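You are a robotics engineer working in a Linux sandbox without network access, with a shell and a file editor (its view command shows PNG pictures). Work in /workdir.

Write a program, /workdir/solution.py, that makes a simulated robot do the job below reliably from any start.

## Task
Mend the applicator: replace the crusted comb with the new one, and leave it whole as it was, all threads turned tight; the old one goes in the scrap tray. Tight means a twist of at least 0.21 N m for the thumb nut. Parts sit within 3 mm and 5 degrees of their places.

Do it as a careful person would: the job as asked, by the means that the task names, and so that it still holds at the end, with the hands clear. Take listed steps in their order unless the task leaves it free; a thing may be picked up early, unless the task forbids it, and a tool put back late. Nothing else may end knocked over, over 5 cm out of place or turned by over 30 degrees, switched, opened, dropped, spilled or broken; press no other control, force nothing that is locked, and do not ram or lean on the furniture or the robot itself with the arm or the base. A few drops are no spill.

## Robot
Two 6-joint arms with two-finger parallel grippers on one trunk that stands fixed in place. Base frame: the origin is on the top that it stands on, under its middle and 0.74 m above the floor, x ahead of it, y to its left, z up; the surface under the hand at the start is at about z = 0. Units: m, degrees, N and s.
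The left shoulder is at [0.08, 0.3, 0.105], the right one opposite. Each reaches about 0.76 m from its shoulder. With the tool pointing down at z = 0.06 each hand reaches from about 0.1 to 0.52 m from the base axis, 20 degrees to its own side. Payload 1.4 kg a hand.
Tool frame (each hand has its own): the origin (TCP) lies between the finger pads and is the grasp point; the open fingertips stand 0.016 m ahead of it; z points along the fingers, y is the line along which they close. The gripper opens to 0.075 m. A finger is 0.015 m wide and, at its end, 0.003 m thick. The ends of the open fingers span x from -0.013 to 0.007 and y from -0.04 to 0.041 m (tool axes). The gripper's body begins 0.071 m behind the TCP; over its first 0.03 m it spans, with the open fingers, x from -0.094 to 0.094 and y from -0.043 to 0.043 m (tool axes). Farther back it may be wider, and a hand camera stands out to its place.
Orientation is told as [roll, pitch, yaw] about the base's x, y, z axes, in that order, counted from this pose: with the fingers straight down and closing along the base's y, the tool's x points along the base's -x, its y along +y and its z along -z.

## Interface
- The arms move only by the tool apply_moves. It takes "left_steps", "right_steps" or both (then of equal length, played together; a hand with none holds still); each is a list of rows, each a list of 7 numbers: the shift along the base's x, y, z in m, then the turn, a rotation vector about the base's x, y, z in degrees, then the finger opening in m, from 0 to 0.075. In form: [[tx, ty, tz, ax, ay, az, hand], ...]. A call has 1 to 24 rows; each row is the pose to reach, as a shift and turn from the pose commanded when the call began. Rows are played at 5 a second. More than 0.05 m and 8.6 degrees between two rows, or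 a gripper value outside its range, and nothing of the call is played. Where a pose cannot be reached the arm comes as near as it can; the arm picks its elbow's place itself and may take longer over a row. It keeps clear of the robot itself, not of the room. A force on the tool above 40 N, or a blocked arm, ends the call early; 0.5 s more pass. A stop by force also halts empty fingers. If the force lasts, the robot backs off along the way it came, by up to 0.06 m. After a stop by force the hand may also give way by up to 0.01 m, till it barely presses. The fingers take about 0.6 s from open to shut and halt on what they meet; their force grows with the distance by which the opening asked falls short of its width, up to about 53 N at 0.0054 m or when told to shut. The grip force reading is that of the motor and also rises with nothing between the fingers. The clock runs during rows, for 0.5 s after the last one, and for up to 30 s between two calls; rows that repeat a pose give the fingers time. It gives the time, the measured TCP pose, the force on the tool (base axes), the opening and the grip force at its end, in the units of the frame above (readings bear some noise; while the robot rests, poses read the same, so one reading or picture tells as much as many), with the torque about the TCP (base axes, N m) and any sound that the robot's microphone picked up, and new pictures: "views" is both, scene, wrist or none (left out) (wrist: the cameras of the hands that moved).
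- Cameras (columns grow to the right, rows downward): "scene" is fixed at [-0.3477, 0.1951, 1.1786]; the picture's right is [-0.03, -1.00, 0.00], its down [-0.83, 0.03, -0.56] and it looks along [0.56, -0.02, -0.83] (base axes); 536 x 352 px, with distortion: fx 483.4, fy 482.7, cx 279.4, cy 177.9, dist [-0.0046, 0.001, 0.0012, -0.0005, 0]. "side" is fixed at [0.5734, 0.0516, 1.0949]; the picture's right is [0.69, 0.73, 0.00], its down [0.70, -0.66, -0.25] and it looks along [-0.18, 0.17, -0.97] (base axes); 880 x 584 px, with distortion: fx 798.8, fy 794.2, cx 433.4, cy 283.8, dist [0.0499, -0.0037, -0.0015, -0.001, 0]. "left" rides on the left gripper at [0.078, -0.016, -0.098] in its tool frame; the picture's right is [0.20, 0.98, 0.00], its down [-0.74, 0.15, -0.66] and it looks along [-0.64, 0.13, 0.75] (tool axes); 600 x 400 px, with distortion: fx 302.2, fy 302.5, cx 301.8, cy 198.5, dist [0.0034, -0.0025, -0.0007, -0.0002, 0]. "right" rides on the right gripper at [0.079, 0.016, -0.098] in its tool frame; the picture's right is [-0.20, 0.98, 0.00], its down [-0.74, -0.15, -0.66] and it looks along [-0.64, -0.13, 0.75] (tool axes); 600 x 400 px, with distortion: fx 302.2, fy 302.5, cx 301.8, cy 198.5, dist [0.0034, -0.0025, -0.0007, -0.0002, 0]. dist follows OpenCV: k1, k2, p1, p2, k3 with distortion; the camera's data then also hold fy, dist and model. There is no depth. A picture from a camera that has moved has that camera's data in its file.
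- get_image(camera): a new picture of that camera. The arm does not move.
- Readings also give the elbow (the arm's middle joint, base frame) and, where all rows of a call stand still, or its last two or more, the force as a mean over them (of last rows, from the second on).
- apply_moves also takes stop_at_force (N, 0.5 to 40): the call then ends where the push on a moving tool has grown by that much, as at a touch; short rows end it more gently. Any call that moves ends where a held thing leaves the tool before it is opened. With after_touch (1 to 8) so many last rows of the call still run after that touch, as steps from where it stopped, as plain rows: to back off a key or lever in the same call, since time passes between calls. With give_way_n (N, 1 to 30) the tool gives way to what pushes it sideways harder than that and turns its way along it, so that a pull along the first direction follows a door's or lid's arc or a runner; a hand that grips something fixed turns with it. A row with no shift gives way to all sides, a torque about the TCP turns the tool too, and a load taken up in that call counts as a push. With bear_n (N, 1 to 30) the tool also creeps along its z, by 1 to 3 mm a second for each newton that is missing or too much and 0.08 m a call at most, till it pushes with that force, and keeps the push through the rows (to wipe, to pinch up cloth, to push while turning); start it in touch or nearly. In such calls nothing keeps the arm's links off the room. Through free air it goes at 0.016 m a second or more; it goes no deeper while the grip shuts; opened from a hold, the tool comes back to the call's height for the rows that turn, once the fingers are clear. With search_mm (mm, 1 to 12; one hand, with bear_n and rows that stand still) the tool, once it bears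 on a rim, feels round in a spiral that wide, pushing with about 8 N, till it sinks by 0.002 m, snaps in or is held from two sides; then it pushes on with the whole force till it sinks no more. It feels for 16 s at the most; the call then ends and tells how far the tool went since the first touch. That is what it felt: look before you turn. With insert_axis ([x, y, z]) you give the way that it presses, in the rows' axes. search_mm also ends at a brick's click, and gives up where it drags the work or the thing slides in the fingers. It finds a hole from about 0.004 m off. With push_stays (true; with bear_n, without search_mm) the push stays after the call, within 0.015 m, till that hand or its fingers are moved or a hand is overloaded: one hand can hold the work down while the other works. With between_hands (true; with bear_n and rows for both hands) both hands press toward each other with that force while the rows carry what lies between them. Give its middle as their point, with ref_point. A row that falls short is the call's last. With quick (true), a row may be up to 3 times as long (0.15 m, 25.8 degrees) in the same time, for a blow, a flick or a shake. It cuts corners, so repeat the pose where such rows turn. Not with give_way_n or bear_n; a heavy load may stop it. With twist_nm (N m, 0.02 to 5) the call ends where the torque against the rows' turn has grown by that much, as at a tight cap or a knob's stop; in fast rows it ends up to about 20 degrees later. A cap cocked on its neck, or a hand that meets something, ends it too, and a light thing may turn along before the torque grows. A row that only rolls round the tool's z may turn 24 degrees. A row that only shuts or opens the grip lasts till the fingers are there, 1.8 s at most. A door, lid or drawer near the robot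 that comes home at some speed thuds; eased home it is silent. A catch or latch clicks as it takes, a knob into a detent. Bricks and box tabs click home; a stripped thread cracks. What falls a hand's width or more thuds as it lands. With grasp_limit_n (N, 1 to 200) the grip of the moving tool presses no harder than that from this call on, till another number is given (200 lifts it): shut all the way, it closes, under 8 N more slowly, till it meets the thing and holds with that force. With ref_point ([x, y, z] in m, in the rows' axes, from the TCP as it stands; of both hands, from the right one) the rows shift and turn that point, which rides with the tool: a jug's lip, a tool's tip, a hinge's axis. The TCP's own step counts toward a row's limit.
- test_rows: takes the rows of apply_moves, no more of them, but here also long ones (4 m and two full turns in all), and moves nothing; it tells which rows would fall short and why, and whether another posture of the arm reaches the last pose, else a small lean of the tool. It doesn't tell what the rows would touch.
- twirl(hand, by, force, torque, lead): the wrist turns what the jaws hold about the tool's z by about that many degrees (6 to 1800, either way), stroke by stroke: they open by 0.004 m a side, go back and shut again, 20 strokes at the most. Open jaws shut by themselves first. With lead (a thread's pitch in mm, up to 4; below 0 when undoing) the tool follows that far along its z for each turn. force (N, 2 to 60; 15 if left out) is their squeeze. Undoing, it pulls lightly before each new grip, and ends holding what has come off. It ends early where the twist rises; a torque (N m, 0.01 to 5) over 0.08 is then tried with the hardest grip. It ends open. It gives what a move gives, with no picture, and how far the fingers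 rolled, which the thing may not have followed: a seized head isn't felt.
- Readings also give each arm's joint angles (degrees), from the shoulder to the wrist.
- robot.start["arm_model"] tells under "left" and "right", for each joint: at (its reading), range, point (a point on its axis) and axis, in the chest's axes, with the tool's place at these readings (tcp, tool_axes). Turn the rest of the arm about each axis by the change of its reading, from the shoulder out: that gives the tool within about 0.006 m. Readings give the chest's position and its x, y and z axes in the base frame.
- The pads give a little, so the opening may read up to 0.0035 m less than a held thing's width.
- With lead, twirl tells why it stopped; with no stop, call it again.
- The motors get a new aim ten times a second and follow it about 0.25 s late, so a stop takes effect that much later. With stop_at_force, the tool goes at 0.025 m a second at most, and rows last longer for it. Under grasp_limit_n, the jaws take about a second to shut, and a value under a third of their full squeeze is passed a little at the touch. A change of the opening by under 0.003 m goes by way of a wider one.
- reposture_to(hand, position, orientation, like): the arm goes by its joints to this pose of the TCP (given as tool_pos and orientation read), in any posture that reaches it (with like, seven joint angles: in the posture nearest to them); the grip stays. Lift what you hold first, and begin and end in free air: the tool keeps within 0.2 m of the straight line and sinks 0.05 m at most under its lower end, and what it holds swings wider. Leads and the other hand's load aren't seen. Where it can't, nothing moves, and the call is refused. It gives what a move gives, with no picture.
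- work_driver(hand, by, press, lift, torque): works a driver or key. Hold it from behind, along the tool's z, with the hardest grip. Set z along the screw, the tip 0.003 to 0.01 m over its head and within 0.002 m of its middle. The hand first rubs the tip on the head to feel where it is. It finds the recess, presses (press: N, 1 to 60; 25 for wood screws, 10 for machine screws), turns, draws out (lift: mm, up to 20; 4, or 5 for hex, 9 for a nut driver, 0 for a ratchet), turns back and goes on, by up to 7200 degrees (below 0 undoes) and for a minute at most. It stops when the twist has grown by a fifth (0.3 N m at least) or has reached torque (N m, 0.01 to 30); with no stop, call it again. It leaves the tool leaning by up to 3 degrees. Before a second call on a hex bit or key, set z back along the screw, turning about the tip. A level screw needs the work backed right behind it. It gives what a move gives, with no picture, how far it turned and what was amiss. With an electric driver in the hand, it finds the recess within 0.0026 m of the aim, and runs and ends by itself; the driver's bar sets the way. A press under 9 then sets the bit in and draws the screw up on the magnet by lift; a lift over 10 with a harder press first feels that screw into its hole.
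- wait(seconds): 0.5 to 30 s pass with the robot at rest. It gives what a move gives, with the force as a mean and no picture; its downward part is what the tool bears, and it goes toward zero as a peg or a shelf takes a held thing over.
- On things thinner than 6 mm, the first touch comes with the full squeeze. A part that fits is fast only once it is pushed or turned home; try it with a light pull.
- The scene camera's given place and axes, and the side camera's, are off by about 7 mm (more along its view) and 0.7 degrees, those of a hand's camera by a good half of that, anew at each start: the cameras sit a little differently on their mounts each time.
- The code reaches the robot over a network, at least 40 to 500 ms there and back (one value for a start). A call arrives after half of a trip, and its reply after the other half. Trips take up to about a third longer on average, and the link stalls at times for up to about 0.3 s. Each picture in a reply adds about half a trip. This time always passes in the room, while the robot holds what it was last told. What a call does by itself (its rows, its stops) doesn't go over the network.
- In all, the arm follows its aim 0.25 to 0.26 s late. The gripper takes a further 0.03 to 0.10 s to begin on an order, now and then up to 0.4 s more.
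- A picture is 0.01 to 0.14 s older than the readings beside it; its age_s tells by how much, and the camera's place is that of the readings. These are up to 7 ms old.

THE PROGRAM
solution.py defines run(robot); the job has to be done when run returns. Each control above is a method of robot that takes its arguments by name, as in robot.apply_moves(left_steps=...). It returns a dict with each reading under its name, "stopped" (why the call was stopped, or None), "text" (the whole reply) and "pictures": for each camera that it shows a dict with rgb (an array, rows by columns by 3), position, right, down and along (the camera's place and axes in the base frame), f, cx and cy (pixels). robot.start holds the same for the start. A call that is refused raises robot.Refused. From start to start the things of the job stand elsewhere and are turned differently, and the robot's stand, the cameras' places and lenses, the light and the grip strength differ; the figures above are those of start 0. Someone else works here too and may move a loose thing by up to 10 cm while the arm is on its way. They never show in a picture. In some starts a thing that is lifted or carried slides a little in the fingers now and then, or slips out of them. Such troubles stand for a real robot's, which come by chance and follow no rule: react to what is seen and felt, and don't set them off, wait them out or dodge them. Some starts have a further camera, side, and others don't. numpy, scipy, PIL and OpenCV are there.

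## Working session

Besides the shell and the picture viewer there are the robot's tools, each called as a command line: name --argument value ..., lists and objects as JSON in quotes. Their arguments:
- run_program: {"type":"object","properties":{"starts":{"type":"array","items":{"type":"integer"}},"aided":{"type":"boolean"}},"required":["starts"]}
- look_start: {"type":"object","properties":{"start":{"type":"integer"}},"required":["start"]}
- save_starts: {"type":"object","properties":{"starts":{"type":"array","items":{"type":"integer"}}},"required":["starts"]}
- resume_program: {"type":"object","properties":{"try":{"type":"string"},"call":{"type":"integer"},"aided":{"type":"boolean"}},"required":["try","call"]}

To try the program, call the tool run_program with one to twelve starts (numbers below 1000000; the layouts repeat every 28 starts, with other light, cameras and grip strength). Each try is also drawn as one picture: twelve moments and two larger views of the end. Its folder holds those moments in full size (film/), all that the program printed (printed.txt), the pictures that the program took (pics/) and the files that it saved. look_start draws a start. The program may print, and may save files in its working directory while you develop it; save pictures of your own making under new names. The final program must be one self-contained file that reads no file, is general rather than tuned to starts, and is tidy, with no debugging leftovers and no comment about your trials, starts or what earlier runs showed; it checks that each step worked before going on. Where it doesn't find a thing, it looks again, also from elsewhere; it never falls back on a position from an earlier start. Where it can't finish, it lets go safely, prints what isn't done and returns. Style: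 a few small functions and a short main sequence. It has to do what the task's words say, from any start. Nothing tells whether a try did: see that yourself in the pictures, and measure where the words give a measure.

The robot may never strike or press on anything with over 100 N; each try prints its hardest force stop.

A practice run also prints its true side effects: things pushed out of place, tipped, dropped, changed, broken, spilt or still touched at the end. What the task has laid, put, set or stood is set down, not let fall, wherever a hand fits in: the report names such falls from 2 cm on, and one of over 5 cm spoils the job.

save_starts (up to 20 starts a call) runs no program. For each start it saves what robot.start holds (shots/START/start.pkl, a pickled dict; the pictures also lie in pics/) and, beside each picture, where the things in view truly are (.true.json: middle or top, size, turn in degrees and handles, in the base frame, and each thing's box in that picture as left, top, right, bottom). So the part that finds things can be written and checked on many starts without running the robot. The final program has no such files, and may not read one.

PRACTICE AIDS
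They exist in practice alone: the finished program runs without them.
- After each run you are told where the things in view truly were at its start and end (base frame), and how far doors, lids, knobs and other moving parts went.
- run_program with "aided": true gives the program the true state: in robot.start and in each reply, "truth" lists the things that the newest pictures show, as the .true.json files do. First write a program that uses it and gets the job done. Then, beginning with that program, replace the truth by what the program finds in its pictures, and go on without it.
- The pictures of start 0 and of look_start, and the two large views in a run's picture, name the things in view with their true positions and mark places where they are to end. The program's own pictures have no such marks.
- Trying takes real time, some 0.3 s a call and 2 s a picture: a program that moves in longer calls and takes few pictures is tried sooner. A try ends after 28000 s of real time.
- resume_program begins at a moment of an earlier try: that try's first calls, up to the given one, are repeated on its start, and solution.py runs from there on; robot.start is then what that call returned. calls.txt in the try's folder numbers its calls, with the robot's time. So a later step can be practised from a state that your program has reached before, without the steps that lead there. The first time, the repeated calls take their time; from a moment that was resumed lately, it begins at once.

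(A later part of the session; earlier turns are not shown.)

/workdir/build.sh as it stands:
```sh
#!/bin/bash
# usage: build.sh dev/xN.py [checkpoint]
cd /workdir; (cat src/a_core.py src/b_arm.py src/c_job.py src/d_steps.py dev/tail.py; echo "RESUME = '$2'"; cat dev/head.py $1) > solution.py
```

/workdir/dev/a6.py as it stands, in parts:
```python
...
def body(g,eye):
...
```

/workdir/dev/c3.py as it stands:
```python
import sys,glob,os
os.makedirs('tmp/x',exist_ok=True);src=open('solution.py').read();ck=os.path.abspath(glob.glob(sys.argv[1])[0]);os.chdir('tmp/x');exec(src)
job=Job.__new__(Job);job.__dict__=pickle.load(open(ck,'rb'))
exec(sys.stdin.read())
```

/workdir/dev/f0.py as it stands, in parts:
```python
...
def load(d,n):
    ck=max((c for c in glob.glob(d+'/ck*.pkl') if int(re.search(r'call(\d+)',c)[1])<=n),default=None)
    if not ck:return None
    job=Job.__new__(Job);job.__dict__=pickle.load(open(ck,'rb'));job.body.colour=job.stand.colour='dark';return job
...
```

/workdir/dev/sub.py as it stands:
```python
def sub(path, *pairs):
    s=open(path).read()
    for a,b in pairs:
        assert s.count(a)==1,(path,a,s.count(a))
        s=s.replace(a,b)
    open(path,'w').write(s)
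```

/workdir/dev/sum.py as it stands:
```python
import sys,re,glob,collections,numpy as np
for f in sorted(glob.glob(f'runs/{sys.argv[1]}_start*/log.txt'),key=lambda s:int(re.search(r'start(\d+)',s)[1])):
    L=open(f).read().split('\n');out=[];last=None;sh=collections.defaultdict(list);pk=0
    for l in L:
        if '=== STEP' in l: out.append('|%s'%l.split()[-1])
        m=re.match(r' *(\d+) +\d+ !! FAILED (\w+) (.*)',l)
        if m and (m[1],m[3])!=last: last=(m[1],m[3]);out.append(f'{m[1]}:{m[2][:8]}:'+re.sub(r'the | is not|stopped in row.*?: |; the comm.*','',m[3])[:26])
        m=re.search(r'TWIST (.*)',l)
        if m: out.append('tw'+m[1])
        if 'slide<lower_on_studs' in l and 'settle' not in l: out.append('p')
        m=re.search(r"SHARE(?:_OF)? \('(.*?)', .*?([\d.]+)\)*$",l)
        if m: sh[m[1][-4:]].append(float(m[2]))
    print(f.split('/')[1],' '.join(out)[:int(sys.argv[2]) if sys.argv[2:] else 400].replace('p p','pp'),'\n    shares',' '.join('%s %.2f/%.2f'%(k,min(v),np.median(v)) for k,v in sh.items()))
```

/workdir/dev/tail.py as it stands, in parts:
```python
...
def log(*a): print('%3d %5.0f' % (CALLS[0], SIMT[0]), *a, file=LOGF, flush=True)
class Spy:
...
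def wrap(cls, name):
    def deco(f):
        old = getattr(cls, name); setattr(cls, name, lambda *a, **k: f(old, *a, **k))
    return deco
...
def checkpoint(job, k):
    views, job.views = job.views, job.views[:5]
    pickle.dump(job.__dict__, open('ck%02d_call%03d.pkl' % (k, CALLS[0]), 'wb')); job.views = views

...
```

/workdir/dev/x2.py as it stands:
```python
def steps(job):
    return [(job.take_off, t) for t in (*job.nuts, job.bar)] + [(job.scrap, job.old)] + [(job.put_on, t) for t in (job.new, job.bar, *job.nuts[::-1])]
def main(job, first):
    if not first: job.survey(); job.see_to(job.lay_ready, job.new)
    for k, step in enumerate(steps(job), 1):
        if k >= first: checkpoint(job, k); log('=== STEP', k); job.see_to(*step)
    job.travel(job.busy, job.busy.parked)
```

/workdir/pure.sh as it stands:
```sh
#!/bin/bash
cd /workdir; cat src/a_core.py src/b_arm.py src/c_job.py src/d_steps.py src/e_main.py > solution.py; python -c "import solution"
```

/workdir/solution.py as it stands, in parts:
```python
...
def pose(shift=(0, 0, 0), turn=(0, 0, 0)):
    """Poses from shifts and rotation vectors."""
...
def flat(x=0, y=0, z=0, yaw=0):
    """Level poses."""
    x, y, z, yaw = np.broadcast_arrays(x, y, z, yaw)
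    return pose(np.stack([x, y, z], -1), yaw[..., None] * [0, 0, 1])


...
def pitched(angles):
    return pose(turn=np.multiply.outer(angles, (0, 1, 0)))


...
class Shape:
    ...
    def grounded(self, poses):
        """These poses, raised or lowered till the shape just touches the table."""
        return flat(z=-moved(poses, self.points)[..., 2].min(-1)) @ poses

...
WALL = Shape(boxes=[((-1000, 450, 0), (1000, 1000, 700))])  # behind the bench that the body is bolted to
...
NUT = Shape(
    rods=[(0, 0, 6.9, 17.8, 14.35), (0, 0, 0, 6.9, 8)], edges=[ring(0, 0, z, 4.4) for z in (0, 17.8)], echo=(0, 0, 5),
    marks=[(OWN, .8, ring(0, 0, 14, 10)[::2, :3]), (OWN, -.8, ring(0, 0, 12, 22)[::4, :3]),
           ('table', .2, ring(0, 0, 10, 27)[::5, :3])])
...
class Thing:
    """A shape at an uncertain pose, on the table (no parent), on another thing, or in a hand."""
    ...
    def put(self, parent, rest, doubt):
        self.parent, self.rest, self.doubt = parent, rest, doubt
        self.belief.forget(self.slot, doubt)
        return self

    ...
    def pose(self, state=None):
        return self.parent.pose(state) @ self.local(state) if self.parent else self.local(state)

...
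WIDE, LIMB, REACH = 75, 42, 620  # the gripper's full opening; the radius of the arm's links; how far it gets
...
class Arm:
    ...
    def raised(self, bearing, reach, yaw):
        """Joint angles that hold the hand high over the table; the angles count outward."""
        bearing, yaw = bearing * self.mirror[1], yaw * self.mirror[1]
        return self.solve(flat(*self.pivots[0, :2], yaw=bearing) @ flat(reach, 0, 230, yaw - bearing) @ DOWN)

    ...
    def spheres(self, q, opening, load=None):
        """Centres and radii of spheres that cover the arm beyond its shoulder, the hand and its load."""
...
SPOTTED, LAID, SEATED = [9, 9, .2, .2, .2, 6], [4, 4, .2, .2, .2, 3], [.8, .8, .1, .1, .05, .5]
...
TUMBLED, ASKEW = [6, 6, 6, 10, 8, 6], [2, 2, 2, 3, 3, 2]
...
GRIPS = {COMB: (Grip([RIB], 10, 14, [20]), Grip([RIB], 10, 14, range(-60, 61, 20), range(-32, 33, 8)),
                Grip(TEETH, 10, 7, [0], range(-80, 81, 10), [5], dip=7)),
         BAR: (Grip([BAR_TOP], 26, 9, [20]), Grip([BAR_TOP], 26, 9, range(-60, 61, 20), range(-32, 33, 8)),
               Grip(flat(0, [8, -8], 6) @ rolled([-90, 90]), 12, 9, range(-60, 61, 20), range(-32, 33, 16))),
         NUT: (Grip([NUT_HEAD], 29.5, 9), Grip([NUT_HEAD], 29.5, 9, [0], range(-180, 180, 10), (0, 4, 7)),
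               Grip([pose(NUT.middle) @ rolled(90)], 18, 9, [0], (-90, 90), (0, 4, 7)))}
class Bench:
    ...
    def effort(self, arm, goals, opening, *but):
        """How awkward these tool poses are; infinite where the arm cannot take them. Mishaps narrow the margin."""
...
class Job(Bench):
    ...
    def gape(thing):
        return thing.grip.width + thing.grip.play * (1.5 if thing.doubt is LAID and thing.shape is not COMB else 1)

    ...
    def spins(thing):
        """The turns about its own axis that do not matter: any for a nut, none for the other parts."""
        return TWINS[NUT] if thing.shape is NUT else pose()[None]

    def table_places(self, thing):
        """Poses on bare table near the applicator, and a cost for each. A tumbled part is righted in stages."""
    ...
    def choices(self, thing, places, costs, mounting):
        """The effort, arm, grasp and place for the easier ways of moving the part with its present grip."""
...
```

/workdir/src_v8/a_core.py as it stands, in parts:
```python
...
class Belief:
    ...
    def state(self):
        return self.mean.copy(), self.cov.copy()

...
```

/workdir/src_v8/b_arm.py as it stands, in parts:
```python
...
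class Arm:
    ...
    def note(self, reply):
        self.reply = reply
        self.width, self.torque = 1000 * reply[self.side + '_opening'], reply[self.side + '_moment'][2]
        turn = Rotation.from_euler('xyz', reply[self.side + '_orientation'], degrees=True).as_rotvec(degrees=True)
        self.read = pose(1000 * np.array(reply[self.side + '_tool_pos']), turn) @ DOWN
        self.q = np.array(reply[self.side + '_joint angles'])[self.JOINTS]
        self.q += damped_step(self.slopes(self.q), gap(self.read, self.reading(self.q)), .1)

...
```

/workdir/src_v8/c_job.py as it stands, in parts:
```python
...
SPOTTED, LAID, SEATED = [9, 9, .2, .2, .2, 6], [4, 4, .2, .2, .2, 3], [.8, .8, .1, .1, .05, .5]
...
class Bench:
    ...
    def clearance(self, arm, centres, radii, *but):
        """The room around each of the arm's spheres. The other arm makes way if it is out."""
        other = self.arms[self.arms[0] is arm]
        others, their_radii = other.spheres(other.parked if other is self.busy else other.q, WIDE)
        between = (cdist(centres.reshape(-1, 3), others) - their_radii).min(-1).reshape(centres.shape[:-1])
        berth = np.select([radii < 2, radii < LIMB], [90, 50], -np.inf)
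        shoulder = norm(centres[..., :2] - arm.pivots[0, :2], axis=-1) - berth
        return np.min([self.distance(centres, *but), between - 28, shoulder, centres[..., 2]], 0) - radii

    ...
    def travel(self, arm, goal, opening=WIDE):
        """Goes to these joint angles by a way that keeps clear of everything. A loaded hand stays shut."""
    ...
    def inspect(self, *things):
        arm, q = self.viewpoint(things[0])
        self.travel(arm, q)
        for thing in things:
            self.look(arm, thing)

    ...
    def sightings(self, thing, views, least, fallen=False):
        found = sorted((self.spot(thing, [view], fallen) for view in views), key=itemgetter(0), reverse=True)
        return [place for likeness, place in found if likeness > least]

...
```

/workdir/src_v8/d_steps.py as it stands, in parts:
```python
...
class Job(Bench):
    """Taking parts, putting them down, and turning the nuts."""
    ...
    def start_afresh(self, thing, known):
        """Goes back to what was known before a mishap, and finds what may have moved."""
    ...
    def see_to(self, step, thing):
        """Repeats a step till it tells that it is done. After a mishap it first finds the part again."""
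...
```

View /workdir/tmp/m.png

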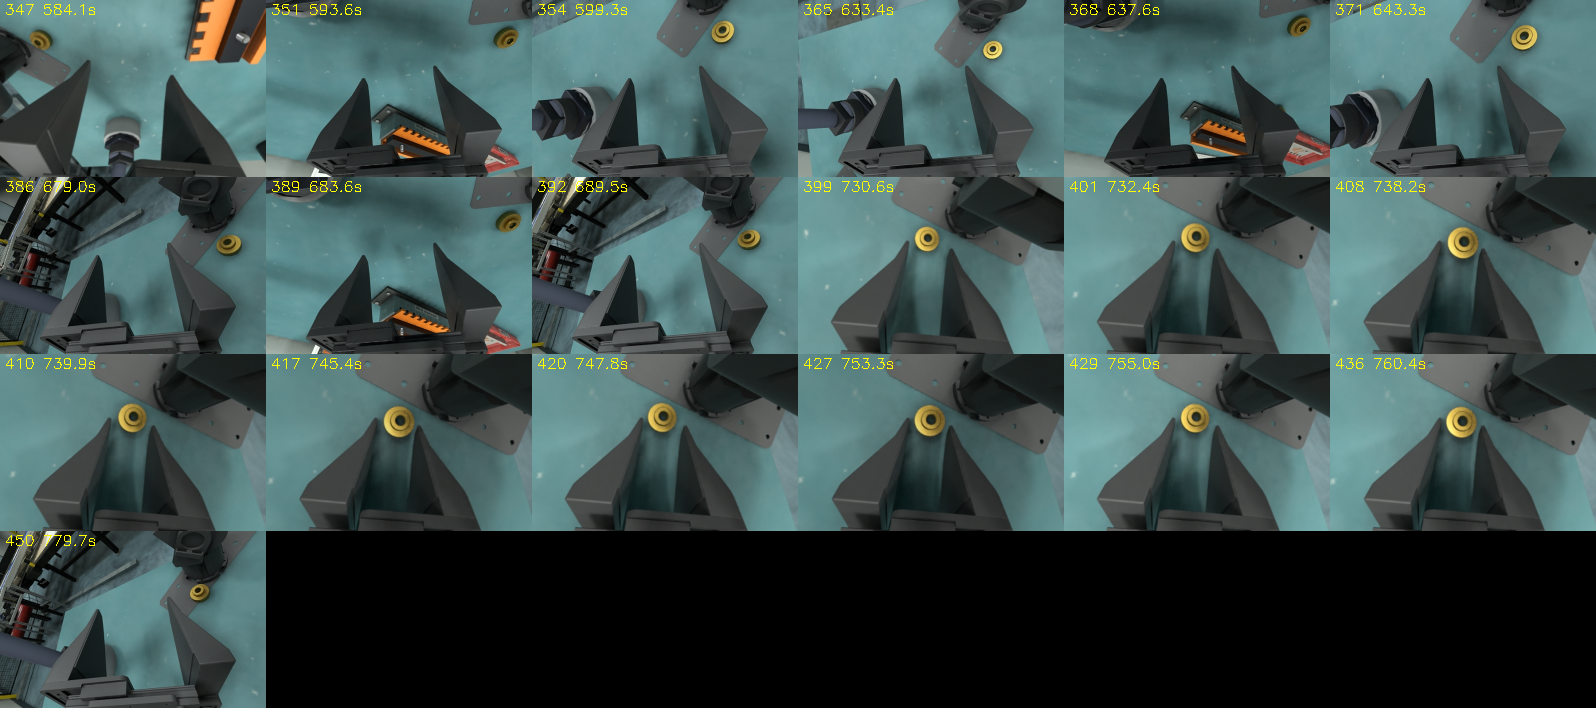

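```bash
cd /workdir; ./build.sh dev/x2.py; python dev/sum.py 047 900 | grep -v shares | awk '{print $1, gsub(/:[a-z_]+:/,"")}'; timeout 280 python dev/c3.py 'runs/042_start159/ck07*' <<'E'
if not hasattr(job,'wall'):
    job.wall = Thing(job.belief, 'wall', WALL).put(None, job.body.pose(), 0); job.things.append(job.wall); job.scenery = [job.leaflet, job.wall, job.stand]
nut=job.nuts[1]; L,R=job.arms
print(L.pivots[0],R.pivots[0])
for xy in [(150,245),(165,300),(140,215),(175,250)]:
  for tilt in (180,0):
    nut.put(None, NUT.grounded(flat(*xy)@pitched(tilt)), ASKEW if tilt else LAID)
    places,costs=job.table_places(nut)
    for job.mishaps in (1,):
      for g in GRIPS[NUT][1:2]:
        nut.grip=g; goals=nut.pose()@job.spins(nut)[:,None]@g.tools
        e=[job.effort(a,goals,job.gape(nut),nut) for a in job.arms]
        ch=job.choices(nut,places,costs,False)
        print(xy,tilt,job.mishaps,'feasible takes',[(int(np.isfinite(x).sum()),round(x.min())if np.isfinite(x).any() else None) for x in e],'choices',len(ch),[(round(c[0]),c[1].side) for c in ch[:2]+ch[-1:]],flush=True)
E
cp pure_051.py solution.py
```

```text
047_start185 5
047_start186 5
047_start187 0
047_start188 0
047_start189 3
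047_start190 5
047_start191 11
047_start192 18
[ 60.  299.9  64.1] [  60.  -300.1   64.1]
(150, 245) 180 1 feasible takes [(84, 20), (20, 126)] choices 80 [(522, 'left'), (523, 'left'), (733, 'right')]
(150, 245) 0 1 feasible takes [(170, 20), (50, 119)] choices 80 [(60, 'left'), (62, 'left'), (154, 'left')]
(165, 300) 180 1 feasible takes [(78, 32), (2, 176)] choices 80 [(520, 'left'), (520, 'left'), (788, 'left')]
(165, 300) 0 1 feasible takes [(186, 32), (6, 163)] choices 80 [(74, 'left'), (75, 'left'), (164, 'left')]
(140, 215) 180 1 feasible takes [(126, 15), (54, 102)] choices 80 [(520, 'left'), (520, 'left'), (671, 'left')]
(140, 215) 0 1 feasible takes [(248, 15), (102, 98)] choices 80 [(48, 'left'), (49, 'left'), (121, 'left')]
(175, 250) 180 1 feasible takes [(198, 5), (40, 121)] choices 80 [(521, 'left'), (521, 'left'), (671, 'left')]
(175, 250) 0 1 feasible takes [(374, 5), (72, 122)] choices 80 [(35, 'left'), (37, 'left'), (106, 'left')]
```

```bash
cd /workdir; python - <<'E'
import glob,json,numpy as np,cv2
np.set_printoptions(suppress=True,precision=2)
run='runs/051_start299'
calls=[l.split() for l in open(run+'/calls.txt')];imgs=[c for c in calls if c[3]=='get_image']
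fs=sorted((f for f in glob.glob(run+'/pics/*.png') if '/000_' not in f),key=lambda f:int(f.split('/')[-1].split('_')[0]))
out=[]
for c,f in zip(imgs,fs):
    if int(c[0]) in (354,371,399,401,408,417,436,450):
        j=json.load(open(f[:-4]+'.json'));im=cv2.imread(f).astype(float)
        m=(im[...,2]>150)&(im[...,1]>130)&(im[...,0]<.7*im[...,1]);v,u=np.median(np.argwhere(m),0)
        d=np.array(j['right'])*(u-j['cx'])/j['f']+np.array(j['down'])*(v-j['cy'])/j['f']+j['along'];p=1000*np.array(j['position'])
        print(c[0],'cam',p,'from axis',np.hypot(p[0]-60,p[1]-300).round(),'along',np.array(j['along']),'nut',(p+d*(12-p[2])/d[2]).round())
        if int(c[0]) in (408,450): out.append(cv2.imread(f))
cv2.imwrite('tmp/m.png',np.hstack(out))
E
ls runs/051_start299/film; python - <<'E'
import pickle,glob
for s in (19,0,5):
    try:
        d=pickle.load(open(f'/workdir/shots/{s}/start.pkl','rb'));print(s,d['arm_model']['left']['point'][:3],d['chest position'])
    except Exception as e: print(e)
E
```

```text
354 cam [166.8 201.6 211.6] from axis 145.0 along [-0.31 -0.28 -0.91] nut [121. 253.  12.]
371 cam [151.4 214.  191.1] from axis 125.0 along [-0.26 -0.31 -0.92] nut [122. 253.  12.]
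399 cam [157.6 255.1 187.3] from axis 107.0 along [-0.08  0.11 -0.99] nut [116. 252.  12.]
401 cam [158.  254.1 162.3] from axis 108.0 along [-0.1   0.11 -0.99] nut [116. 250.  12.]
408 cam [146.9 251.7 151.7] from axis 99.0 along [-0.09  0.11 -0.99] nut [117. 252.  12.]
417 cam [145.8 251.1 151.5] from axis 99.0 along [-0.1   0.11 -0.99] nut [118. 252.  12.]
436 cam [145.5 251.3 153.5] from axis 98.0 along [-0.1   0.11 -0.99] nut [118. 252.  12.]
450 cam [204.2 191.8 220.5] from axis 180.0 along [-0.7  -0.19 -0.69] nut [ 77. 241.  12.]
00_0s.png
01_102s.png
02_267s.png
03_788s.png
04_1116s.png
05_1524s.png
06_2040s.png
07_2306s.png
08_2693s.png
09_3164s.png
10_3581s.png
11_3993s.png
19 [[0.06, 0.3, -0.0409], [0.08, 0.2998, 0.0], [0.08, 0.2998, 0.0]] [0.0, 0.0001, 0.105]
0 [[0.06, 0.3, -0.0409], [0.08, 0.2998, 0.0], [0.08, 0.2998, 0.0]] [-0.0001, -0.0001, 0.105]
5 [[0.06, 0.3, -0.0409], [0.08, 0.2998, 0.0], [0.08, 0.2998, 0.0]] [0.0, 0.0001, 0.105]
```

View /workdir/tmp/m.png

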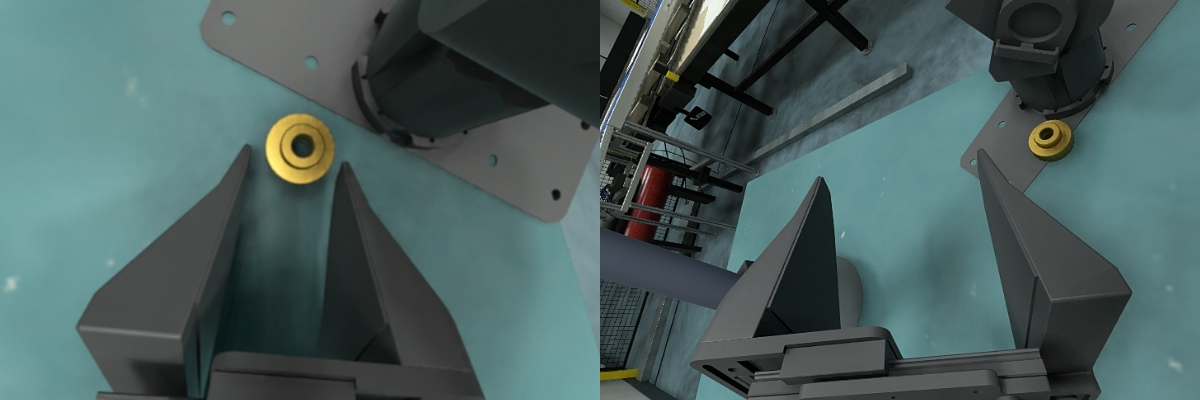

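```bash
cd /workdir; python - <<'E'
exec(open('dev/sub.py').read())
sub('src/c_job.py',("berth = np.select([radii < 2, radii < LIMB], [90, 50], -np.inf)","berth = np.select([radii < 2, radii < 20, radii < LIMB], [90, 50, 66], -np.inf)"))
E
./build.sh dev/x2.py; timeout 280 python dev/c3.py 'runs/042_start159/ck07*' <<'E'
if not hasattr(job,'wall'):
    job.wall = Thing(job.belief, 'wall', WALL).put(None, job.body.pose(), 0); job.things.append(job.wall); job.scenery = [job.leaflet, job.wall, job.stand]
nut=job.nuts[1]; L,R=job.arms; L.parked=L.raised(40,200,-40);R.parked=R.raised(40,200,-40)
job.nuts[0].put(None,flat(335,261),LAID)
print(L.parked, L.spheres(L.parked,75)[0][:14])
for xy in [(120,252),(89,253),(135,300),(120,348),(150,245),(160,300),(145,355)]:
    nut.put(None, NUT.grounded(flat(*xy)@pitched(180)), ASKEW)
    places,costs=job.table_places(nut)
    for job.mishaps in (1,3):
      for g in GRIPS[NUT][1:2]:
        nut.grip=g; goals=nut.pose()@job.spins(nut)[:,None]@g.tools
        e=[job.effort(a,goals,job.gape(nut),nut) for a in job.arms]
        ch=job.choices(nut,places,costs,False)
        print(xy,job.mishaps,'feasible takes',[(int(np.isfinite(x).sum()),round(x.min())if np.isfinite(x).any() else None) for x in e],'choices',len(ch),[(round(c[0]),c[1].side) for c in ch[:1]+ch[-1:]],flush=True)
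E
cp pure_051.py solution.py
```

```text
[-26.3 -22.4 100.1  86.   92.6 -68.2] [[ 23.9 282.  251.5]
 [-12.2 264.3 349.1]
 [ 48.8 294.4 382.3]
 [109.8 324.4 415.5]
 [191.1 364.6 459.8]
 [243.7 390.6 399.8]
 [217.9 379.5 354.9]
 [114.2 454.6 313.7]
 [217.  334.5 315.3]
 [242.5 365.5 327.7]
 [267.9 396.6 340.1]
 [179.2 367.  311.7]
 [204.6 398.  324.1]
 [230.1 429.  336.5]]
(120, 252) 1 feasible takes [(0, None), (8, 170)] choices 8 [(665, 'right'), (675, 'right')]
(120, 252) 3 feasible takes [(0, None), (16, 170)] choices 16 [(668, 'right'), (719, 'right')]
(89, 253) 1 feasible takes [(0, None), (0, None)] choices 0 []
(89, 253) 3 feasible takes [(0, None), (0, None)] choices 0 []
(135, 300) 1 feasible takes [(0, None), (0, None)] choices 0 []
(135, 300) 3 feasible takes [(0, None), (0, None)] choices 0 []
(120, 348) 1 feasible takes [(0, None), (0, None)] choices 0 []
(120, 348) 3 feasible takes [(0, None), (0, None)] choices 0 []
(150, 245) 1 feasible takes [(32, 54), (20, 126)] choices 52 [(521, 'left'), (947, 'right')]
(150, 245) 3 feasible takes [(52, 54), (34, 126)] choices 80 [(522, 'left'), (788, 'right')]
(160, 300) 1 feasible takes [(34, 65), (2, 184)] choices 36 [(521, 'left'), (787, 'left')]
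(160, 300) 3 feasible takes [(50, 65), (4, 184)] choices 54 [(521, 'left'), (796, 'left')]
(145, 355) 1 feasible takes [(36, 66), (0, None)] choices 36 [(521, 'left'), (793, 'left')]
(145, 355) 3 feasible takes [(50, 66), (0, None)] choices 50 [(522, 'left'), (797, 'left')]
```

save_starts --starts '[299]'

```text
shots/299: start.pkl, pics/000_scene.true.json, pics/000_right.true.json, pics/000_left.true.json, pics/000_side.true.json
```

```bash
cd /workdir; sed -i 's/\[90, 50, 66\]/[90, 50, 63]/' src/c_job.py; cat > dev/x15.py <<'E'
def run(robot):
    import traceback
    try:
        spy = Spy(robot); spy.start = pickle.load(open('/workdir/shots/299/start.pkl', 'rb'))
        job = Job(spy)
        for a in job.arms: a.note(robot.start); a.aim = a.read; a.opening = min(a.width, 75)
        job.leaflet.put(None, job.sightings(job.leaflet, job.views, .5)[0], SPOTTED)
        job.body.put(None, flat(368, 127, 0, -135), [3, 3, .2, .2, .2, 1]); job.wall.put(None, job.body.pose(), 0)
        job.fitting.put(job.body, pose((0, 0, 30), (-90, 0, 0)), [.2, .5, .5, 0, 0, 0])
        job.tray.put(None, flat(583, 364, 0, -135), SPOTTED); job.old.put(None, flat(580, 360, 4, 45), LAID)
        for p in (job.new, job.bar): p.put(job.body, p.seat, SEATED)
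        job.nuts[0].put(None, flat(335, 261), LAID)
        job.inspect(job.body)
        job.nuts[1].put(None, flat(290, 105), LAID)
        job.start_afresh(job.nuts[1], job.belief.state())
        checkpoint(job, 7)
        job.see_to(job.lay_ready, job.nuts[1])
        job.travel(job.busy, job.busy.parked)
    except Exception as e: log(traceback.format_exc()); print('FAIL', repr(e)[:150])
@wrap(Job, 'free_hand')
def _(old, s):
    if s.mishaps > 3 or CALLS[0] > 250: raise RuntimeError('enough')
    return old(s)
@wrap(Bench, 'surveys')
def _(old, s):
    if CALLS[0] > 200: raise RuntimeError('enough')
    return old(s)
E
./build.sh dev/x15.py
```

```text
(no output)
```

resume_program --try "051_start299" --call 343

```text
start 299: the program ran to its end; ended at 766 s after 72 calls; force stops 0; side effects: none; picture: runs/053_start299/film.png
truly, at the start (base frame, m): new comb middle [0.215, -0.131, 0.011], turned -6.0 degrees; clamp bar middle [0.368, 0.127, 0.066], turned -135.0 degrees; thumb nut middle [0.417, 0.177, 0.081], turned -135.0 degrees; thumb nut middle [0.318, 0.078, 0.081], turned -135.0 degrees; crusted comb middle [0.363, 0.132, 0.066], turned -135.0 degrees; comb scrap top [0.583, 0.364, 0.004], turned -135.0 degrees; scrap tray middle [0.583, 0.364, 0.015], turned -135.0 degrees; applicator leaflet middle [0.618, -0.073, 0.133], turned -129.0 degrees; duct tape middle [0.262, -0.474, 0.024], turned -135.0 degrees
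truly, at the end (base frame, m): new comb middle [0.363, 0.131, 0.066], turned -135.0 degrees; clamp bar middle [0.368, 0.127, 0.066], turned -135.0 degrees; thumb nut middle [0.335, 0.261, 0.009], turned -24.0 degrees; thumb nut middle [0.119, 0.262, 0.009], turned -6.0 degrees; crusted comb middle [0.584, 0.356, 0.015], turned 45.0 degrees; comb scrap top [0.583, 0.364, 0.004], turned -135.0 degrees; scrap tray middle [0.583, 0.364, 0.015], turned -135.0 degrees
FAIL RuntimeError('enough')
```

```bash
cd /workdir; grep -E "FAILED|TEST|FIND_AGAIN|SPOT|> plan" runs/053_start299/log.txt | cut -c1-200 | head -50
```

```text
  0     0    SPOT ('leaflet', 1, np.float32(0.96), array([ 603.8,  -63.8,    0. ,   -0. ,   -0. , -127.9]))
  0     0    SPOT ('leaflet', 1, np.float32(0.91), array([ 610.5,  -71.3,    0. ,   -0. ,   -0. , -128.8]))
  6   585    SPOT ('second nut', 1, np.float32(0.93), array([124.6, 268.3, -10. ,  31.6,  -8.2, -44. ]))
  7   585    TEST : row 9, 10 (row 9: the arm would meet the other arm; short by 0.015 m and 0.0 degrees; no clear posture reaches the last p
 10   596    SPOT ('second nut', 2, np.float32(0.84), array([ 129.1,  248.7,   11.8, -111.1,  -30. ,   32. ]))
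 13   602    SPOT ('second nut', 2, np.float32(0.76), array([ 131.8,  252.9,   -1.1,   42.8,  -60.8, -124. ]))
 13   602    FIND_AGAIN ('second nut', array([116.4, 261.7,  13.1]), 'tilt', np.float64(179.0), 2, [])
 13   602 > plan second nut
 13   602 > plan second nut
 18   635    SPOT ('second nut', 1, np.float32(0.93), array([123.6, 268.2, -10.7,  30.7, -15.9, -77.2]))
 21   640    SPOT ('second nut', 2, np.float32(0.83), array([ 132.8,  254.7,   -0.6,   39.9,  -53.1, -106.3]))
 24   645    SPOT ('second nut', 2, np.float32(0.9), array([114.1, 267.2,   2.9,  51. ,  19.1,  36.7]))
 24   645    FIND_AGAIN ('second nut', array([116.8, 260.8,  13.3]), 'tilt', np.float64(179.0), 2, [])
 24   645 > plan second nut
 24   645 > plan second nut
 25   645    TEST : row 8, 9, 10 (row 8: the arm would meet the robot's body; short by 0.024 m and 24.0 degrees; no clear posture reaches the
 26   645    TEST : row 8, 9, 10 (row 8: the arm would meet the robot's body; short by 0.019 m and 19.0 degrees; no clear posture reaches the
 27   645    TEST : row 8, 9, 10 (row 8: the arm would meet the robot's body; short by 0.024 m and 24.0 degrees; no clear posture reaches the
 28   645    TEST : row 8, 9, 10 (row 8: the arm would meet the robot's body; short by 0.017 m and 16.0 degrees; no clear posture reaches the
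 29   645    TEST : row 8, 9, 10 (row 8: the arm would meet the robot's body; short by 0.019 m and 19.0 degrees; no clear posture reaches the
 30   645    TEST : row 8, 9, 10 (row 8: the arm would meet the robot's body; short by 0.017 m and 16.0 degrees; no clear posture reaches the
 35   679    SPOT ('second nut', 1, np.float32(0.96), array([131.7, 262.4,   6.5,  17.9, -23.6, -18.3]))
 38   682    SPOT ('second nut', 2, np.float32(0.93), array([127. , 263.7,  -4. , -20.8, -35.3, 102.6]))
 41   687    SPOT ('second nut', 2, np.float32(0.91), array([114.3, 267.3,  -0.8,  53. ,  20.1,  29. ]))
 41   687    FIND_AGAIN ('second nut', array([116.6, 259.1,   9.3]), 'tilt', np.float64(179.0), 2, [])
 41   687 > plan second nut
 41   687 > plan second nut
 42   687    TEST : row 8, 9, 10 (row 8: the arm would meet the robot's body; short by 0.014 m and 10.0 degrees; no clear posture reaches the
 43   687    TEST : row 7, 8, 9, 10 (row 7: the arm would meet the robot's body; short by 0.011 m and 8.0 degrees; no clear posture reaches t
 44   687    TEST : row 8, 9, 10 (row 8: the arm would meet the robot's body; short by 0.01 m and 7.0 degrees; no clear posture reaches the l
 45   687    TEST : row 8, 9, 10 (row 8: the arm would meet the robot's body; short by 0.014 m and 10.0 degrees; no clear posture reaches the
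 46   687    TEST : row 7, 8, 9, 10 (row 7: the arm would meet the robot's body; short by 0.011 m and 8.0 degrees; no clear posture reaches t
 47   687    TEST : row 8, 9, 10 (row 8: the arm would meet the robot's body; short by 0.01 m and 7.0 degrees; no clear posture reaches the l
 52   724    SPOT ('second nut', 1, np.float32(0.94), array([109.1, 262.4,  -1.7,  33.4,  43.4,  87.9]))
 55   729    SPOT ('second nut', 2, np.float32(0.86), array([127.6, 244.7,  16.6, -97. , -44.2,  12.7]))
 58   734    SPOT ('second nut', 2, np.float32(0.86), array([112.5, 263.1,   6.1,  45.8,  27.1,  48.5]))
 58   734    FIND_AGAIN ('second nut', array([116.2, 259.6,  14.1]), 'tilt', np.float64(179.0), 2, [])
 58   734 > plan second nut
 58   734 > plan second nut
 59   734    TEST : row 8, 9, 10 (row 8: the arm would meet the robot's body; short by 0.025 m and 23.0 degrees; no clear posture reaches the
 60   734    TEST : row 8, 9, 10 (row 8: the arm would meet the robot's body; short by 0.022 m and 20.0 degrees; no clear posture reaches the
 61   734    TEST : row 8, 9, 10 (row 8: the arm would meet the robot's body; short by 0.022 m and 20.0 degrees; no clear posture reaches the
 62   734    TEST : row 8, 9, 10 (row 8: the arm would meet the robot's body; short by 0.025 m and 23.0 degrees; no clear posture reaches the
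 63   734    TEST : row 7, 8, 9, 10 (row 7: the arm would meet the robot's body; short by 0.005 m and 6.0 degrees; no clear posture reaches t
 64   734    TEST : row 8, 9, 10 (row 8: the arm would meet the robot's body; short by 0.02 m and 19.0 degrees; no clear posture reaches the 
 65   734    TEST : row 8, 9, 10 (row 8: the arm would meet the robot's body; short by 0.02 m and 19.0 degrees; no clear posture reaches the 
 66   734    TEST : row 7, 8, 9, 10 (row 7: the arm would meet the robot's body; short by 0.005 m and 6.0 degrees; no clear posture reaches t
 67   734    TEST : row 8, 9, 10 (row 8: the arm would meet the robot's body; short by 0.018 m and 17.0 degrees; no clear posture reaches the
 68   734    TEST : row 8, 9, 10 (row 8: the arm would meet the robot's body; short by 0.018 m and 17.0 degrees; no clear posture reaches the
 69   734    TEST : row 8, 9, 10 (row 8: the arm would meet the robot's body; short by 0.012 m and 12.0 degrees; no clear posture reaches the
```

```bash
cd /workdir; cat dev/fakes.sh; ./build.sh dev/x2.py; ls shots | sort -n | tr '\n' ' '; (timeout 500 bash dev/fakes.sh $(seq 0 13) > tmp/fa.txt 2>&1 & timeout 500 bash dev/fakes.sh $(seq 14 27) > tmp/fb.txt 2>&1; wait); cat tmp/fa.txt tmp/fb.txt | cut -c1-150; ./pure.sh; diff pure_051.py solution.py
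```

```text
for s in "$@"; do python dev/fake.py $s 2>&1 | tail -1 | cut -c1-100 | tr '\n' ' '; echo "start $s: set_downs $(grep -c '> set_down' tmp/fake$s/log.txt) right $(grep -c '[0-9] r ' tmp/fake$s/log.txt) $(grep FAILED tmp/fake$s/log.txt | head -2 | tr '\n' ';')"; done
0 1 2 3 4 5 6 7 8 9 10 11 12 13 14 15 16 17 18 19 20 21 22 23 24 25 26 27 28 29 30 31 32 33 34 35 36 37 38 39 299 16 s 382 MB start 0: set_downs 4 right 0 
18 s 383 MB start 1: set_downs 4 right 0 
23 s 371 MB start 2: set_downs 5 right 0 
24 s 371 MB start 3: set_downs 5 right 0 
17 s 382 MB start 4: set_downs 4 right 0 
21 s 371 MB start 5: set_downs 5 right 12 
19 s 382 MB start 6: set_downs 4 right 0 
23 s 371 MB start 7: set_downs 5 right 0 
18 s 382 MB start 8: set_downs 4 right 0 
19 s 383 MB start 9: set_downs 4 right 0 
19 s 382 MB start 10: set_downs 4 right 0 
24 s 371 MB start 11: set_downs 5 right 0 
29 s 371 MB start 12: set_downs 5 right 0 
22 s 371 MB start 13: set_downs 5 right 0 
20 s 371 MB start 14: set_downs 5 right 0 
18 s 382 MB start 15: set_downs 4 right 0 
19 s 382 MB start 16: set_downs 4 right 0 
19 s 382 MB start 17: set_downs 4 right 0 
24 s 371 MB start 18: set_downs 5 right 0 
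25 s 371 MB start 19: set_downs 5 right 0 
19 s 383 MB start 20: set_downs 4 right 0 
19 s 371 MB start 21: set_downs 5 right 12 
18 s 382 MB start 22: set_downs 4 right 0 
17 s 382 MB start 23: set_downs 4 right 0 
21 s 371 MB start 24: set_downs 5 right 0 
21 s 371 MB start 25: set_downs 5 right 0 
27 s 371 MB start 26: set_downs 5 right 12 
19 s 382 MB start 27: set_downs 4 right 0 
720c720
<         berth = np.select([radii < 2, radii < LIMB], [90, 50], -np.inf)
---
>         berth = np.select([radii < 2, radii < 20, radii < LIMB], [90, 50, 63], -np.inf)
```

```bash
cd /workdir; python - <<'E'
exec(open('dev/sub.py').read())
sub('src/c_job.py',('''        """The room around each of the arm's spheres. The other arm makes way if it is out."""
''','''        """The room around each of the arm's spheres. The other arm makes way if it is out.

        The load, the fingers and the hand each give their own shoulder a berth.
        """
'''))
E
./pure.sh; rm -rf src_v9; cp -r src src_v9; cp solution.py pure_054.py; python -c "import solution"; diff pure_051.py solution.py
```

```text
716c716,719
<         """The room around each of the arm's spheres. The other arm makes way if it is out."""
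---
>         """The room around each of the arm's spheres. The other arm makes way if it is out.
> 
>         The load, the fingers and the hand each give their own shoulder a berth.
>         """
720c723
<         berth = np.select([radii < 2, radii < LIMB], [90, 50], -np.inf)
---
>         berth = np.select([radii < 2, radii < 20, radii < LIMB], [90, 50, 63], -np.inf)
```

run_program --starts '[305,306,307,308,309,310,311,312,313,314]'

```text
start 305: the program ran to its end; ended at 730 s after 499 calls; force stops 0; side effects: none; picture: runs/054_start305/film.png
truly, at the start (base frame, m): new comb middle [0.325, -0.228, 0.011], turned -68.0 degrees; clamp bar middle [0.27, 0.15, 0.066], turned -90.0 degrees; thumb nut middle [0.27, 0.22, 0.081], turned -90.0 degrees; thumb nut middle [0.27, 0.08, 0.081], turned -90.0 degrees; crusted comb middle [0.264, 0.15, 0.066], turned -90.0 degrees; comb scrap top [0.255, 0.47, 0.004], turned -90.0 degrees; applicator leaflet middle [0.555, 0.119, 0.133], turned -102.0 degrees; duct tape middle [0.62, -0.35, 0.024], turned -90.0 degrees; scrap tray middle [0.255, 0.47, 0.015], turned -90.0 degrees; work gloves middle [0.609, 0.598, 0.013], turned -98.0 degrees
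truly, at the end (base frame, m): new comb middle [0.265, 0.15, 0.066], turned -90.0 degrees; clamp bar middle [0.271, 0.15, 0.066], turned -90.0 degrees; thumb nut middle [0.27, 0.22, 0.081], turned -75.0 degrees; thumb nut middle [0.27, 0.08, 0.081], turned -65.0 degrees; crusted comb middle [0.263, 0.469, 0.015], turned 91.0 degrees; comb scrap top [0.255, 0.47, 0.004], turned -90.0 degrees; scrap tray middle [0.255, 0.47, 0.015], turned -90.0 degrees; duct tape middle [0.62, -0.35, 0.024], turned -90.0 degrees; applicator leaflet middle [0.555, 0.119, 0.133], turned -102.0 degrees

start 306: the program ran to its end; ended at 862 s after 502 calls; force stops 0; side effects: none; picture: runs/054_start306/film.png
truly, at the start (base frame, m): new comb middle [0.338, -0.26, 0.011], turned 86.0 degrees; clamp bar middle [0.27, 0.15, 0.066], turned -90.0 degrees; thumb nut middle [0.27, 0.22, 0.081], turned -90.0 degrees; thumb nut middle [0.27, 0.08, 0.081], turned -90.0 degrees; crusted comb middle [0.264, 0.15, 0.066], turned -90.0 degrees; comb scrap top [0.255, 0.47, 0.004], turned -90.0 degrees; applicator leaflet middle [0.549, 0.167, 0.133], turned -85.0 degrees; duct tape middle [0.62, -0.35, 0.024], turned -90.0 degrees; scrap tray middle [0.255, 0.47, 0.015], turned -90.0 degrees; work gloves middle [0.609, 0.598, 0.013], turned -98.0 degrees
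truly, at the end (base frame, m): new comb middle [0.265, 0.151, 0.066], turned -90.0 degrees; clamp bar middle [0.27, 0.149, 0.066], turned -90.0 degrees; thumb nut middle [0.27, 0.22, 0.081], turned 3.0 degrees; thumb nut middle [0.27, 0.08, 0.081], turned -155.0 degrees; crusted comb middle [0.251, 0.473, 0.015], turned 90.0 degrees; comb scrap top [0.255, 0.47, 0.004], turned -90.0 degrees; scrap tray middle [0.255, 0.47, 0.015], turned -90.0 degrees; applicator leaflet middle [0.549, 0.167, 0.133], turned -85.0 degrees

start 307: the program ran to its end; ended at 702 s after 472 calls; force stops 0; side effects: none; picture: runs/054_start307/film.png
truly, at the start (base frame, m): new comb middle [0.189, -0.076, 0.011], turned 144.0 degrees; clamp bar middle [0.297, 0.127, 0.066], turned -135.0 degrees; thumb nut middle [0.346, 0.177, 0.081], turned -135.0 degrees; thumb nut middle [0.247, 0.078, 0.081], turned -135.0 degrees; crusted comb middle [0.293, 0.132, 0.066], turned -135.0 degrees; comb scrap top [0.513, 0.364, 0.004], turned -135.0 degrees; scrap tray middle [0.513, 0.364, 0.015], turned -135.0 degrees; duct tape middle [0.191, -0.474, 0.024], turned -135.0 degrees; applicator leaflet middle [0.515, -0.12, 0.133], turned -135.0 degrees
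truly, at the end (base frame, m): new comb middle [0.293, 0.13, 0.066], turned -135.0 degrees; clamp bar middle [0.297, 0.126, 0.066], turned -135.0 degrees; thumb nut middle [0.346, 0.177, 0.081], turned -163.0 degrees; thumb nut middle [0.247, 0.078, 0.081], turned -142.0 degrees; crusted comb middle [0.517, 0.358, 0.015], turned 44.0 degrees; comb scrap top [0.513, 0.364, 0.004], turned -135.0 degrees; duct tape middle [0.191, -0.474, 0.024], turned -135.0 degrees; applicator leaflet middle [0.515, -0.12, 0.133], turned -135.0 degrees; scrap tray middle [0.513, 0.364, 0.015], turned -135.0 degrees

start 308: the program ran to its end; ended at 687 s after 487 calls; force stops 0; side effects: none; picture: runs/054_start308/film.png
truly, at the start (base frame, m): new comb middle [0.201, -0.023, 0.011], turned -119.0 degrees; clamp bar middle [0.403, 0.163, 0.066], turned -135.0 degrees; thumb nut middle [0.453, 0.212, 0.081], turned -135.0 degrees; thumb nut middle [0.354, 0.113, 0.081], turned -135.0 degrees; crusted comb middle [0.399, 0.167, 0.066], turned -135.0 degrees; comb scrap top [0.619, 0.4, 0.004], turned -135.0 degrees; duct tape middle [0.297, -0.438, 0.024], turned -135.0 degrees; applicator leaflet middle [0.527, -0.087, 0.133], turned -144.0 degrees; scrap tray middle [0.619, 0.4, 0.015], turned -135.0 degrees
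truly, at the end (base frame, m): new comb middle [0.399, 0.168, 0.066], turned -135.0 degrees; clamp bar middle [0.402, 0.162, 0.066], turned -135.0 degrees; thumb nut middle [0.453, 0.212, 0.081], turned -143.0 degrees; thumb nut middle [0.354, 0.113, 0.081], turned -161.0 degrees; crusted comb middle [0.607, 0.401, 0.015], turned 44.0 degrees; comb scrap top [0.619, 0.4, 0.004], turned -135.0 degrees; duct tape middle [0.297, -0.438, 0.024], turned -135.0 degrees; applicator leaflet middle [0.527, -0.087, 0.133], turned -144.0 degrees

start 309: the program ran to its end; ended at 751 s after 477 calls; force stops 0; side effects: none; picture: runs/054_start309/film.png
truly, at the start (base frame, m): new comb middle [0.215, 0.008, 0.011], turned 156.0 degrees; clamp bar middle [0.403, 0.163, 0.066], turned -135.0 degrees; thumb nut middle [0.453, 0.212, 0.081], turned -135.0 degrees; thumb nut middle [0.354, 0.113, 0.081], turned -135.0 degrees; crusted comb middle [0.399, 0.167, 0.066], turned -135.0 degrees; comb scrap top [0.619, 0.4, 0.004], turned -135.0 degrees; duct tape middle [0.297, -0.438, 0.024], turned -135.0 degrees; scrap tray middle [0.619, 0.4, 0.015], turned -135.0 degrees; applicator leaflet middle [0.656, -0.034, 0.133], turned -137.0 degrees
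truly, at the end (base frame, m): new comb middle [0.399, 0.167, 0.066], turned -135.0 degrees; clamp bar middle [0.402, 0.162, 0.066], turned -135.0 degrees; thumb nut middle [0.453, 0.212, 0.081], turned -135.0 degrees; thumb nut middle [0.354, 0.113, 0.081], turned -28.0 degrees; crusted comb middle [0.613, 0.398, 0.015], turned -136.0 degrees; comb scrap top [0.619, 0.4, 0.004], turned -135.0 degrees; duct tape middle [0.297, -0.438, 0.024], turned -135.0 degrees; applicator leaflet middle [0.656, -0.034, 0.133], turned -137.0 degrees

start 310: the program ran to its end; ended at 892 s after 523 calls; force stops 0; side effects: none; picture: runs/054_start310/film.png
truly, at the start (base frame, m): new comb middle [0.321, -0.213, 0.011], turned 116.0 degrees; clamp bar middle [0.32, 0.2, 0.066], turned -90.0 degrees; thumb nut middle [0.32, 0.27, 0.081], turned -90.0 degrees; thumb nut middle [0.32, 0.13, 0.081], turned -90.0 degrees; crusted comb middle [0.314, 0.2, 0.066], turned -90.0 degrees; comb scrap top [0.305, 0.52, 0.004], turned -90.0 degrees; applicator leaflet middle [0.625, 0.254, 0.133], turned -90.0 degrees; scrap tray middle [0.305, 0.52, 0.015], turned -90.0 degrees; duct tape middle [0.67, -0.3, 0.024], turned -90.0 degrees
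truly, at the end (base frame, m): new comb middle [0.315, 0.199, 0.066], turned -90.0 degrees; clamp bar middle [0.321, 0.2, 0.066], turned -90.0 degrees; thumb nut middle [0.32, 0.27, 0.081], turned -73.0 degrees; thumb nut middle [0.32, 0.13, 0.081], turned -50.0 degrees; crusted comb middle [0.321, 0.538, 0.015], turned -90.0 degrees; comb scrap top [0.305, 0.52, 0.004], turned -90.0 degrees; scrap tray middle [0.305, 0.52, 0.015], turned -90.0 degrees

start 311: the program ran to its end; ended at 850 s after 529 calls; force stops 0; side effects: none; picture: runs/054_start311/film.png
truly, at the start (base frame, m): new comb middle [0.188, -0.15, 0.011], turned -37.0 degrees; clamp bar middle [0.297, 0.057, 0.066], turned -135.0 degrees; thumb nut middle [0.346, 0.106, 0.081], turned -135.0 degrees; thumb nut middle [0.247, 0.007, 0.081], turned -135.0 degrees; crusted comb middle [0.293, 0.061, 0.066], turned -135.0 degrees; comb scrap top [0.513, 0.293, 0.004], turned -135.0 degrees; scrap tray middle [0.513, 0.293, 0.015], turned -135.0 degrees; applicator leaflet middle [0.539, -0.172, 0.133], turned -132.0 degrees; duct tape middle [0.191, -0.544, 0.024], turned -135.0 degrees
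truly, at the end (base frame, m): new comb middle [0.292, 0.06, 0.066], turned -134.0 degrees; clamp bar middle [0.296, 0.056, 0.066], turned -135.0 degrees; thumb nut middle [0.346, 0.106, 0.081], turned -177.0 degrees; thumb nut middle [0.247, 0.007, 0.081], turned -67.0 degrees; crusted comb middle [0.504, 0.281, 0.015], turned 45.0 degrees; comb scrap top [0.513, 0.293, 0.004], turned -135.0 degrees; applicator leaflet middle [0.539, -0.172, 0.133], turned -132.0 degrees; duct tape middle [0.191, -0.544, 0.024], turned -135.0 degrees; scrap tray middle [0.513, 0.293, 0.015], turned -135.0 degrees

start 312: the program ran to its end; ended at 828 s after 480 calls; force stops 0; side effects: none; picture: runs/054_start312/film.png
truly, at the start (base frame, m): new comb middle [0.226, 0.17, 0.011], turned -97.0 degrees; clamp bar middle [0.368, 0.127, 0.066], turned -135.0 degrees; thumb nut middle [0.417, 0.177, 0.081], turned -135.0 degrees; thumb nut middle [0.318, 0.078, 0.081], turned -135.0 degrees; crusted comb middle [0.363, 0.132, 0.066], turned -135.0 degrees; comb scrap top [0.583, 0.364, 0.004], turned -135.0 degrees; scrap tray middle [0.583, 0.364, 0.015], turned -135.0 degrees; applicator leaflet middle [0.484, -0.084, 0.133], turned -144.0 degrees; duct tape middle [0.262, -0.474, 0.024], turned -135.0 degrees
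truly, at the end (base frame, m): new comb middle [0.364, 0.133, 0.066], turned -135.0 degrees; clamp bar middle [0.368, 0.126, 0.066], turned -135.0 degrees; thumb nut middle [0.417, 0.177, 0.081], turned -136.0 degrees; thumb nut middle [0.318, 0.078, 0.081], turned -106.0 degrees; crusted comb middle [0.583, 0.354, 0.015], turned 45.0 degrees; comb scrap top [0.583, 0.364, 0.004], turned -135.0 degrees; applicator leaflet middle [0.484, -0.084, 0.133], turned -144.0 degrees; duct tape middle [0.262, -0.474, 0.024], turned -135.0 degrees; scrap tray middle [0.583, 0.364, 0.015], turned -135.0 degrees

start 313: the program ran to its end; ended at 719 s after 491 calls; force stops 0; side effects: none; picture: runs/054_start313/film.png
truly, at the start (base frame, m): new comb middle [0.24, -0.178, 0.011], turned -149.0 degrees; clamp bar middle [0.32, 0.2, 0.066], turned -90.0 degrees; thumb nut middle [0.32, 0.27, 0.081], turned -90.0 degrees; thumb nut middle [0.32, 0.13, 0.081], turned -90.0 degrees; crusted comb middle [0.314, 0.2, 0.066], turned -90.0 degrees; comb scrap top [0.305, 0.52, 0.004], turned -90.0 degrees; applicator leaflet middle [0.594, 0.14, 0.133], turned -98.0 degrees; scrap tray middle [0.305, 0.52, 0.015], turned -90.0 degrees; duct tape middle [0.67, -0.3, 0.024], turned -90.0 degrees
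truly, at the end (base frame, m): new comb middle [0.315, 0.201, 0.066], turned -90.0 degrees; clamp bar middle [0.319, 0.201, 0.066], turned -90.0 degrees; thumb nut middle [0.32, 0.27, 0.081], turned -45.0 degrees; thumb nut middle [0.32, 0.13, 0.081], turned -12.0 degrees; crusted comb middle [0.312, 0.516, 0.015], turned 90.0 degrees; comb scrap top [0.305, 0.52, 0.004], turned -90.0 degrees; scrap tray middle [0.305, 0.52, 0.015], turned -90.0 degrees

start 314: the program ran to its end; ended at 798 s after 480 calls; force stops 0; side effects: none; picture: runs/054_start314/film.png
truly, at the start (base frame, m): new comb middle [0.186, -0.055, 0.011], turned 131.0 degrees; clamp bar middle [0.32, 0.2, 0.066], turned -90.0 degrees; thumb nut middle [0.32, 0.27, 0.081], turned -90.0 degrees; thumb nut middle [0.32, 0.13, 0.081], turned -90.0 degrees; crusted comb middle [0.314, 0.2, 0.066], turned -90.0 degrees; comb scrap top [0.305, 0.52, 0.004], turned -90.0 degrees; applicator leaflet middle [0.602, 0.14, 0.133], turned -108.0 degrees; scrap tray middle [0.305, 0.52, 0.015], turned -90.0 degrees; duct tape middle [0.67, -0.3, 0.024], turned -90.0 degrees
truly, at the end (base frame, m): new comb middle [0.315, 0.199, 0.066], turned -90.0 degrees; clamp bar middle [0.321, 0.2, 0.066], turned -90.0 degrees; thumb nut middle [0.32, 0.27, 0.081], turned 58.0 degrees; thumb nut middle [0.32, 0.13, 0.081], turned -83.0 degrees; crusted comb middle [0.309, 0.521, 0.015], turned 90.0 degrees; comb scrap top [0.305, 0.52, 0.004], turned -90.0 degrees; scrap tray middle [0.305, 0.52, 0.015], turned -90.0 degrees; duct tape middle [0.67, -0.3, 0.024], turned -90.0 degrees
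```

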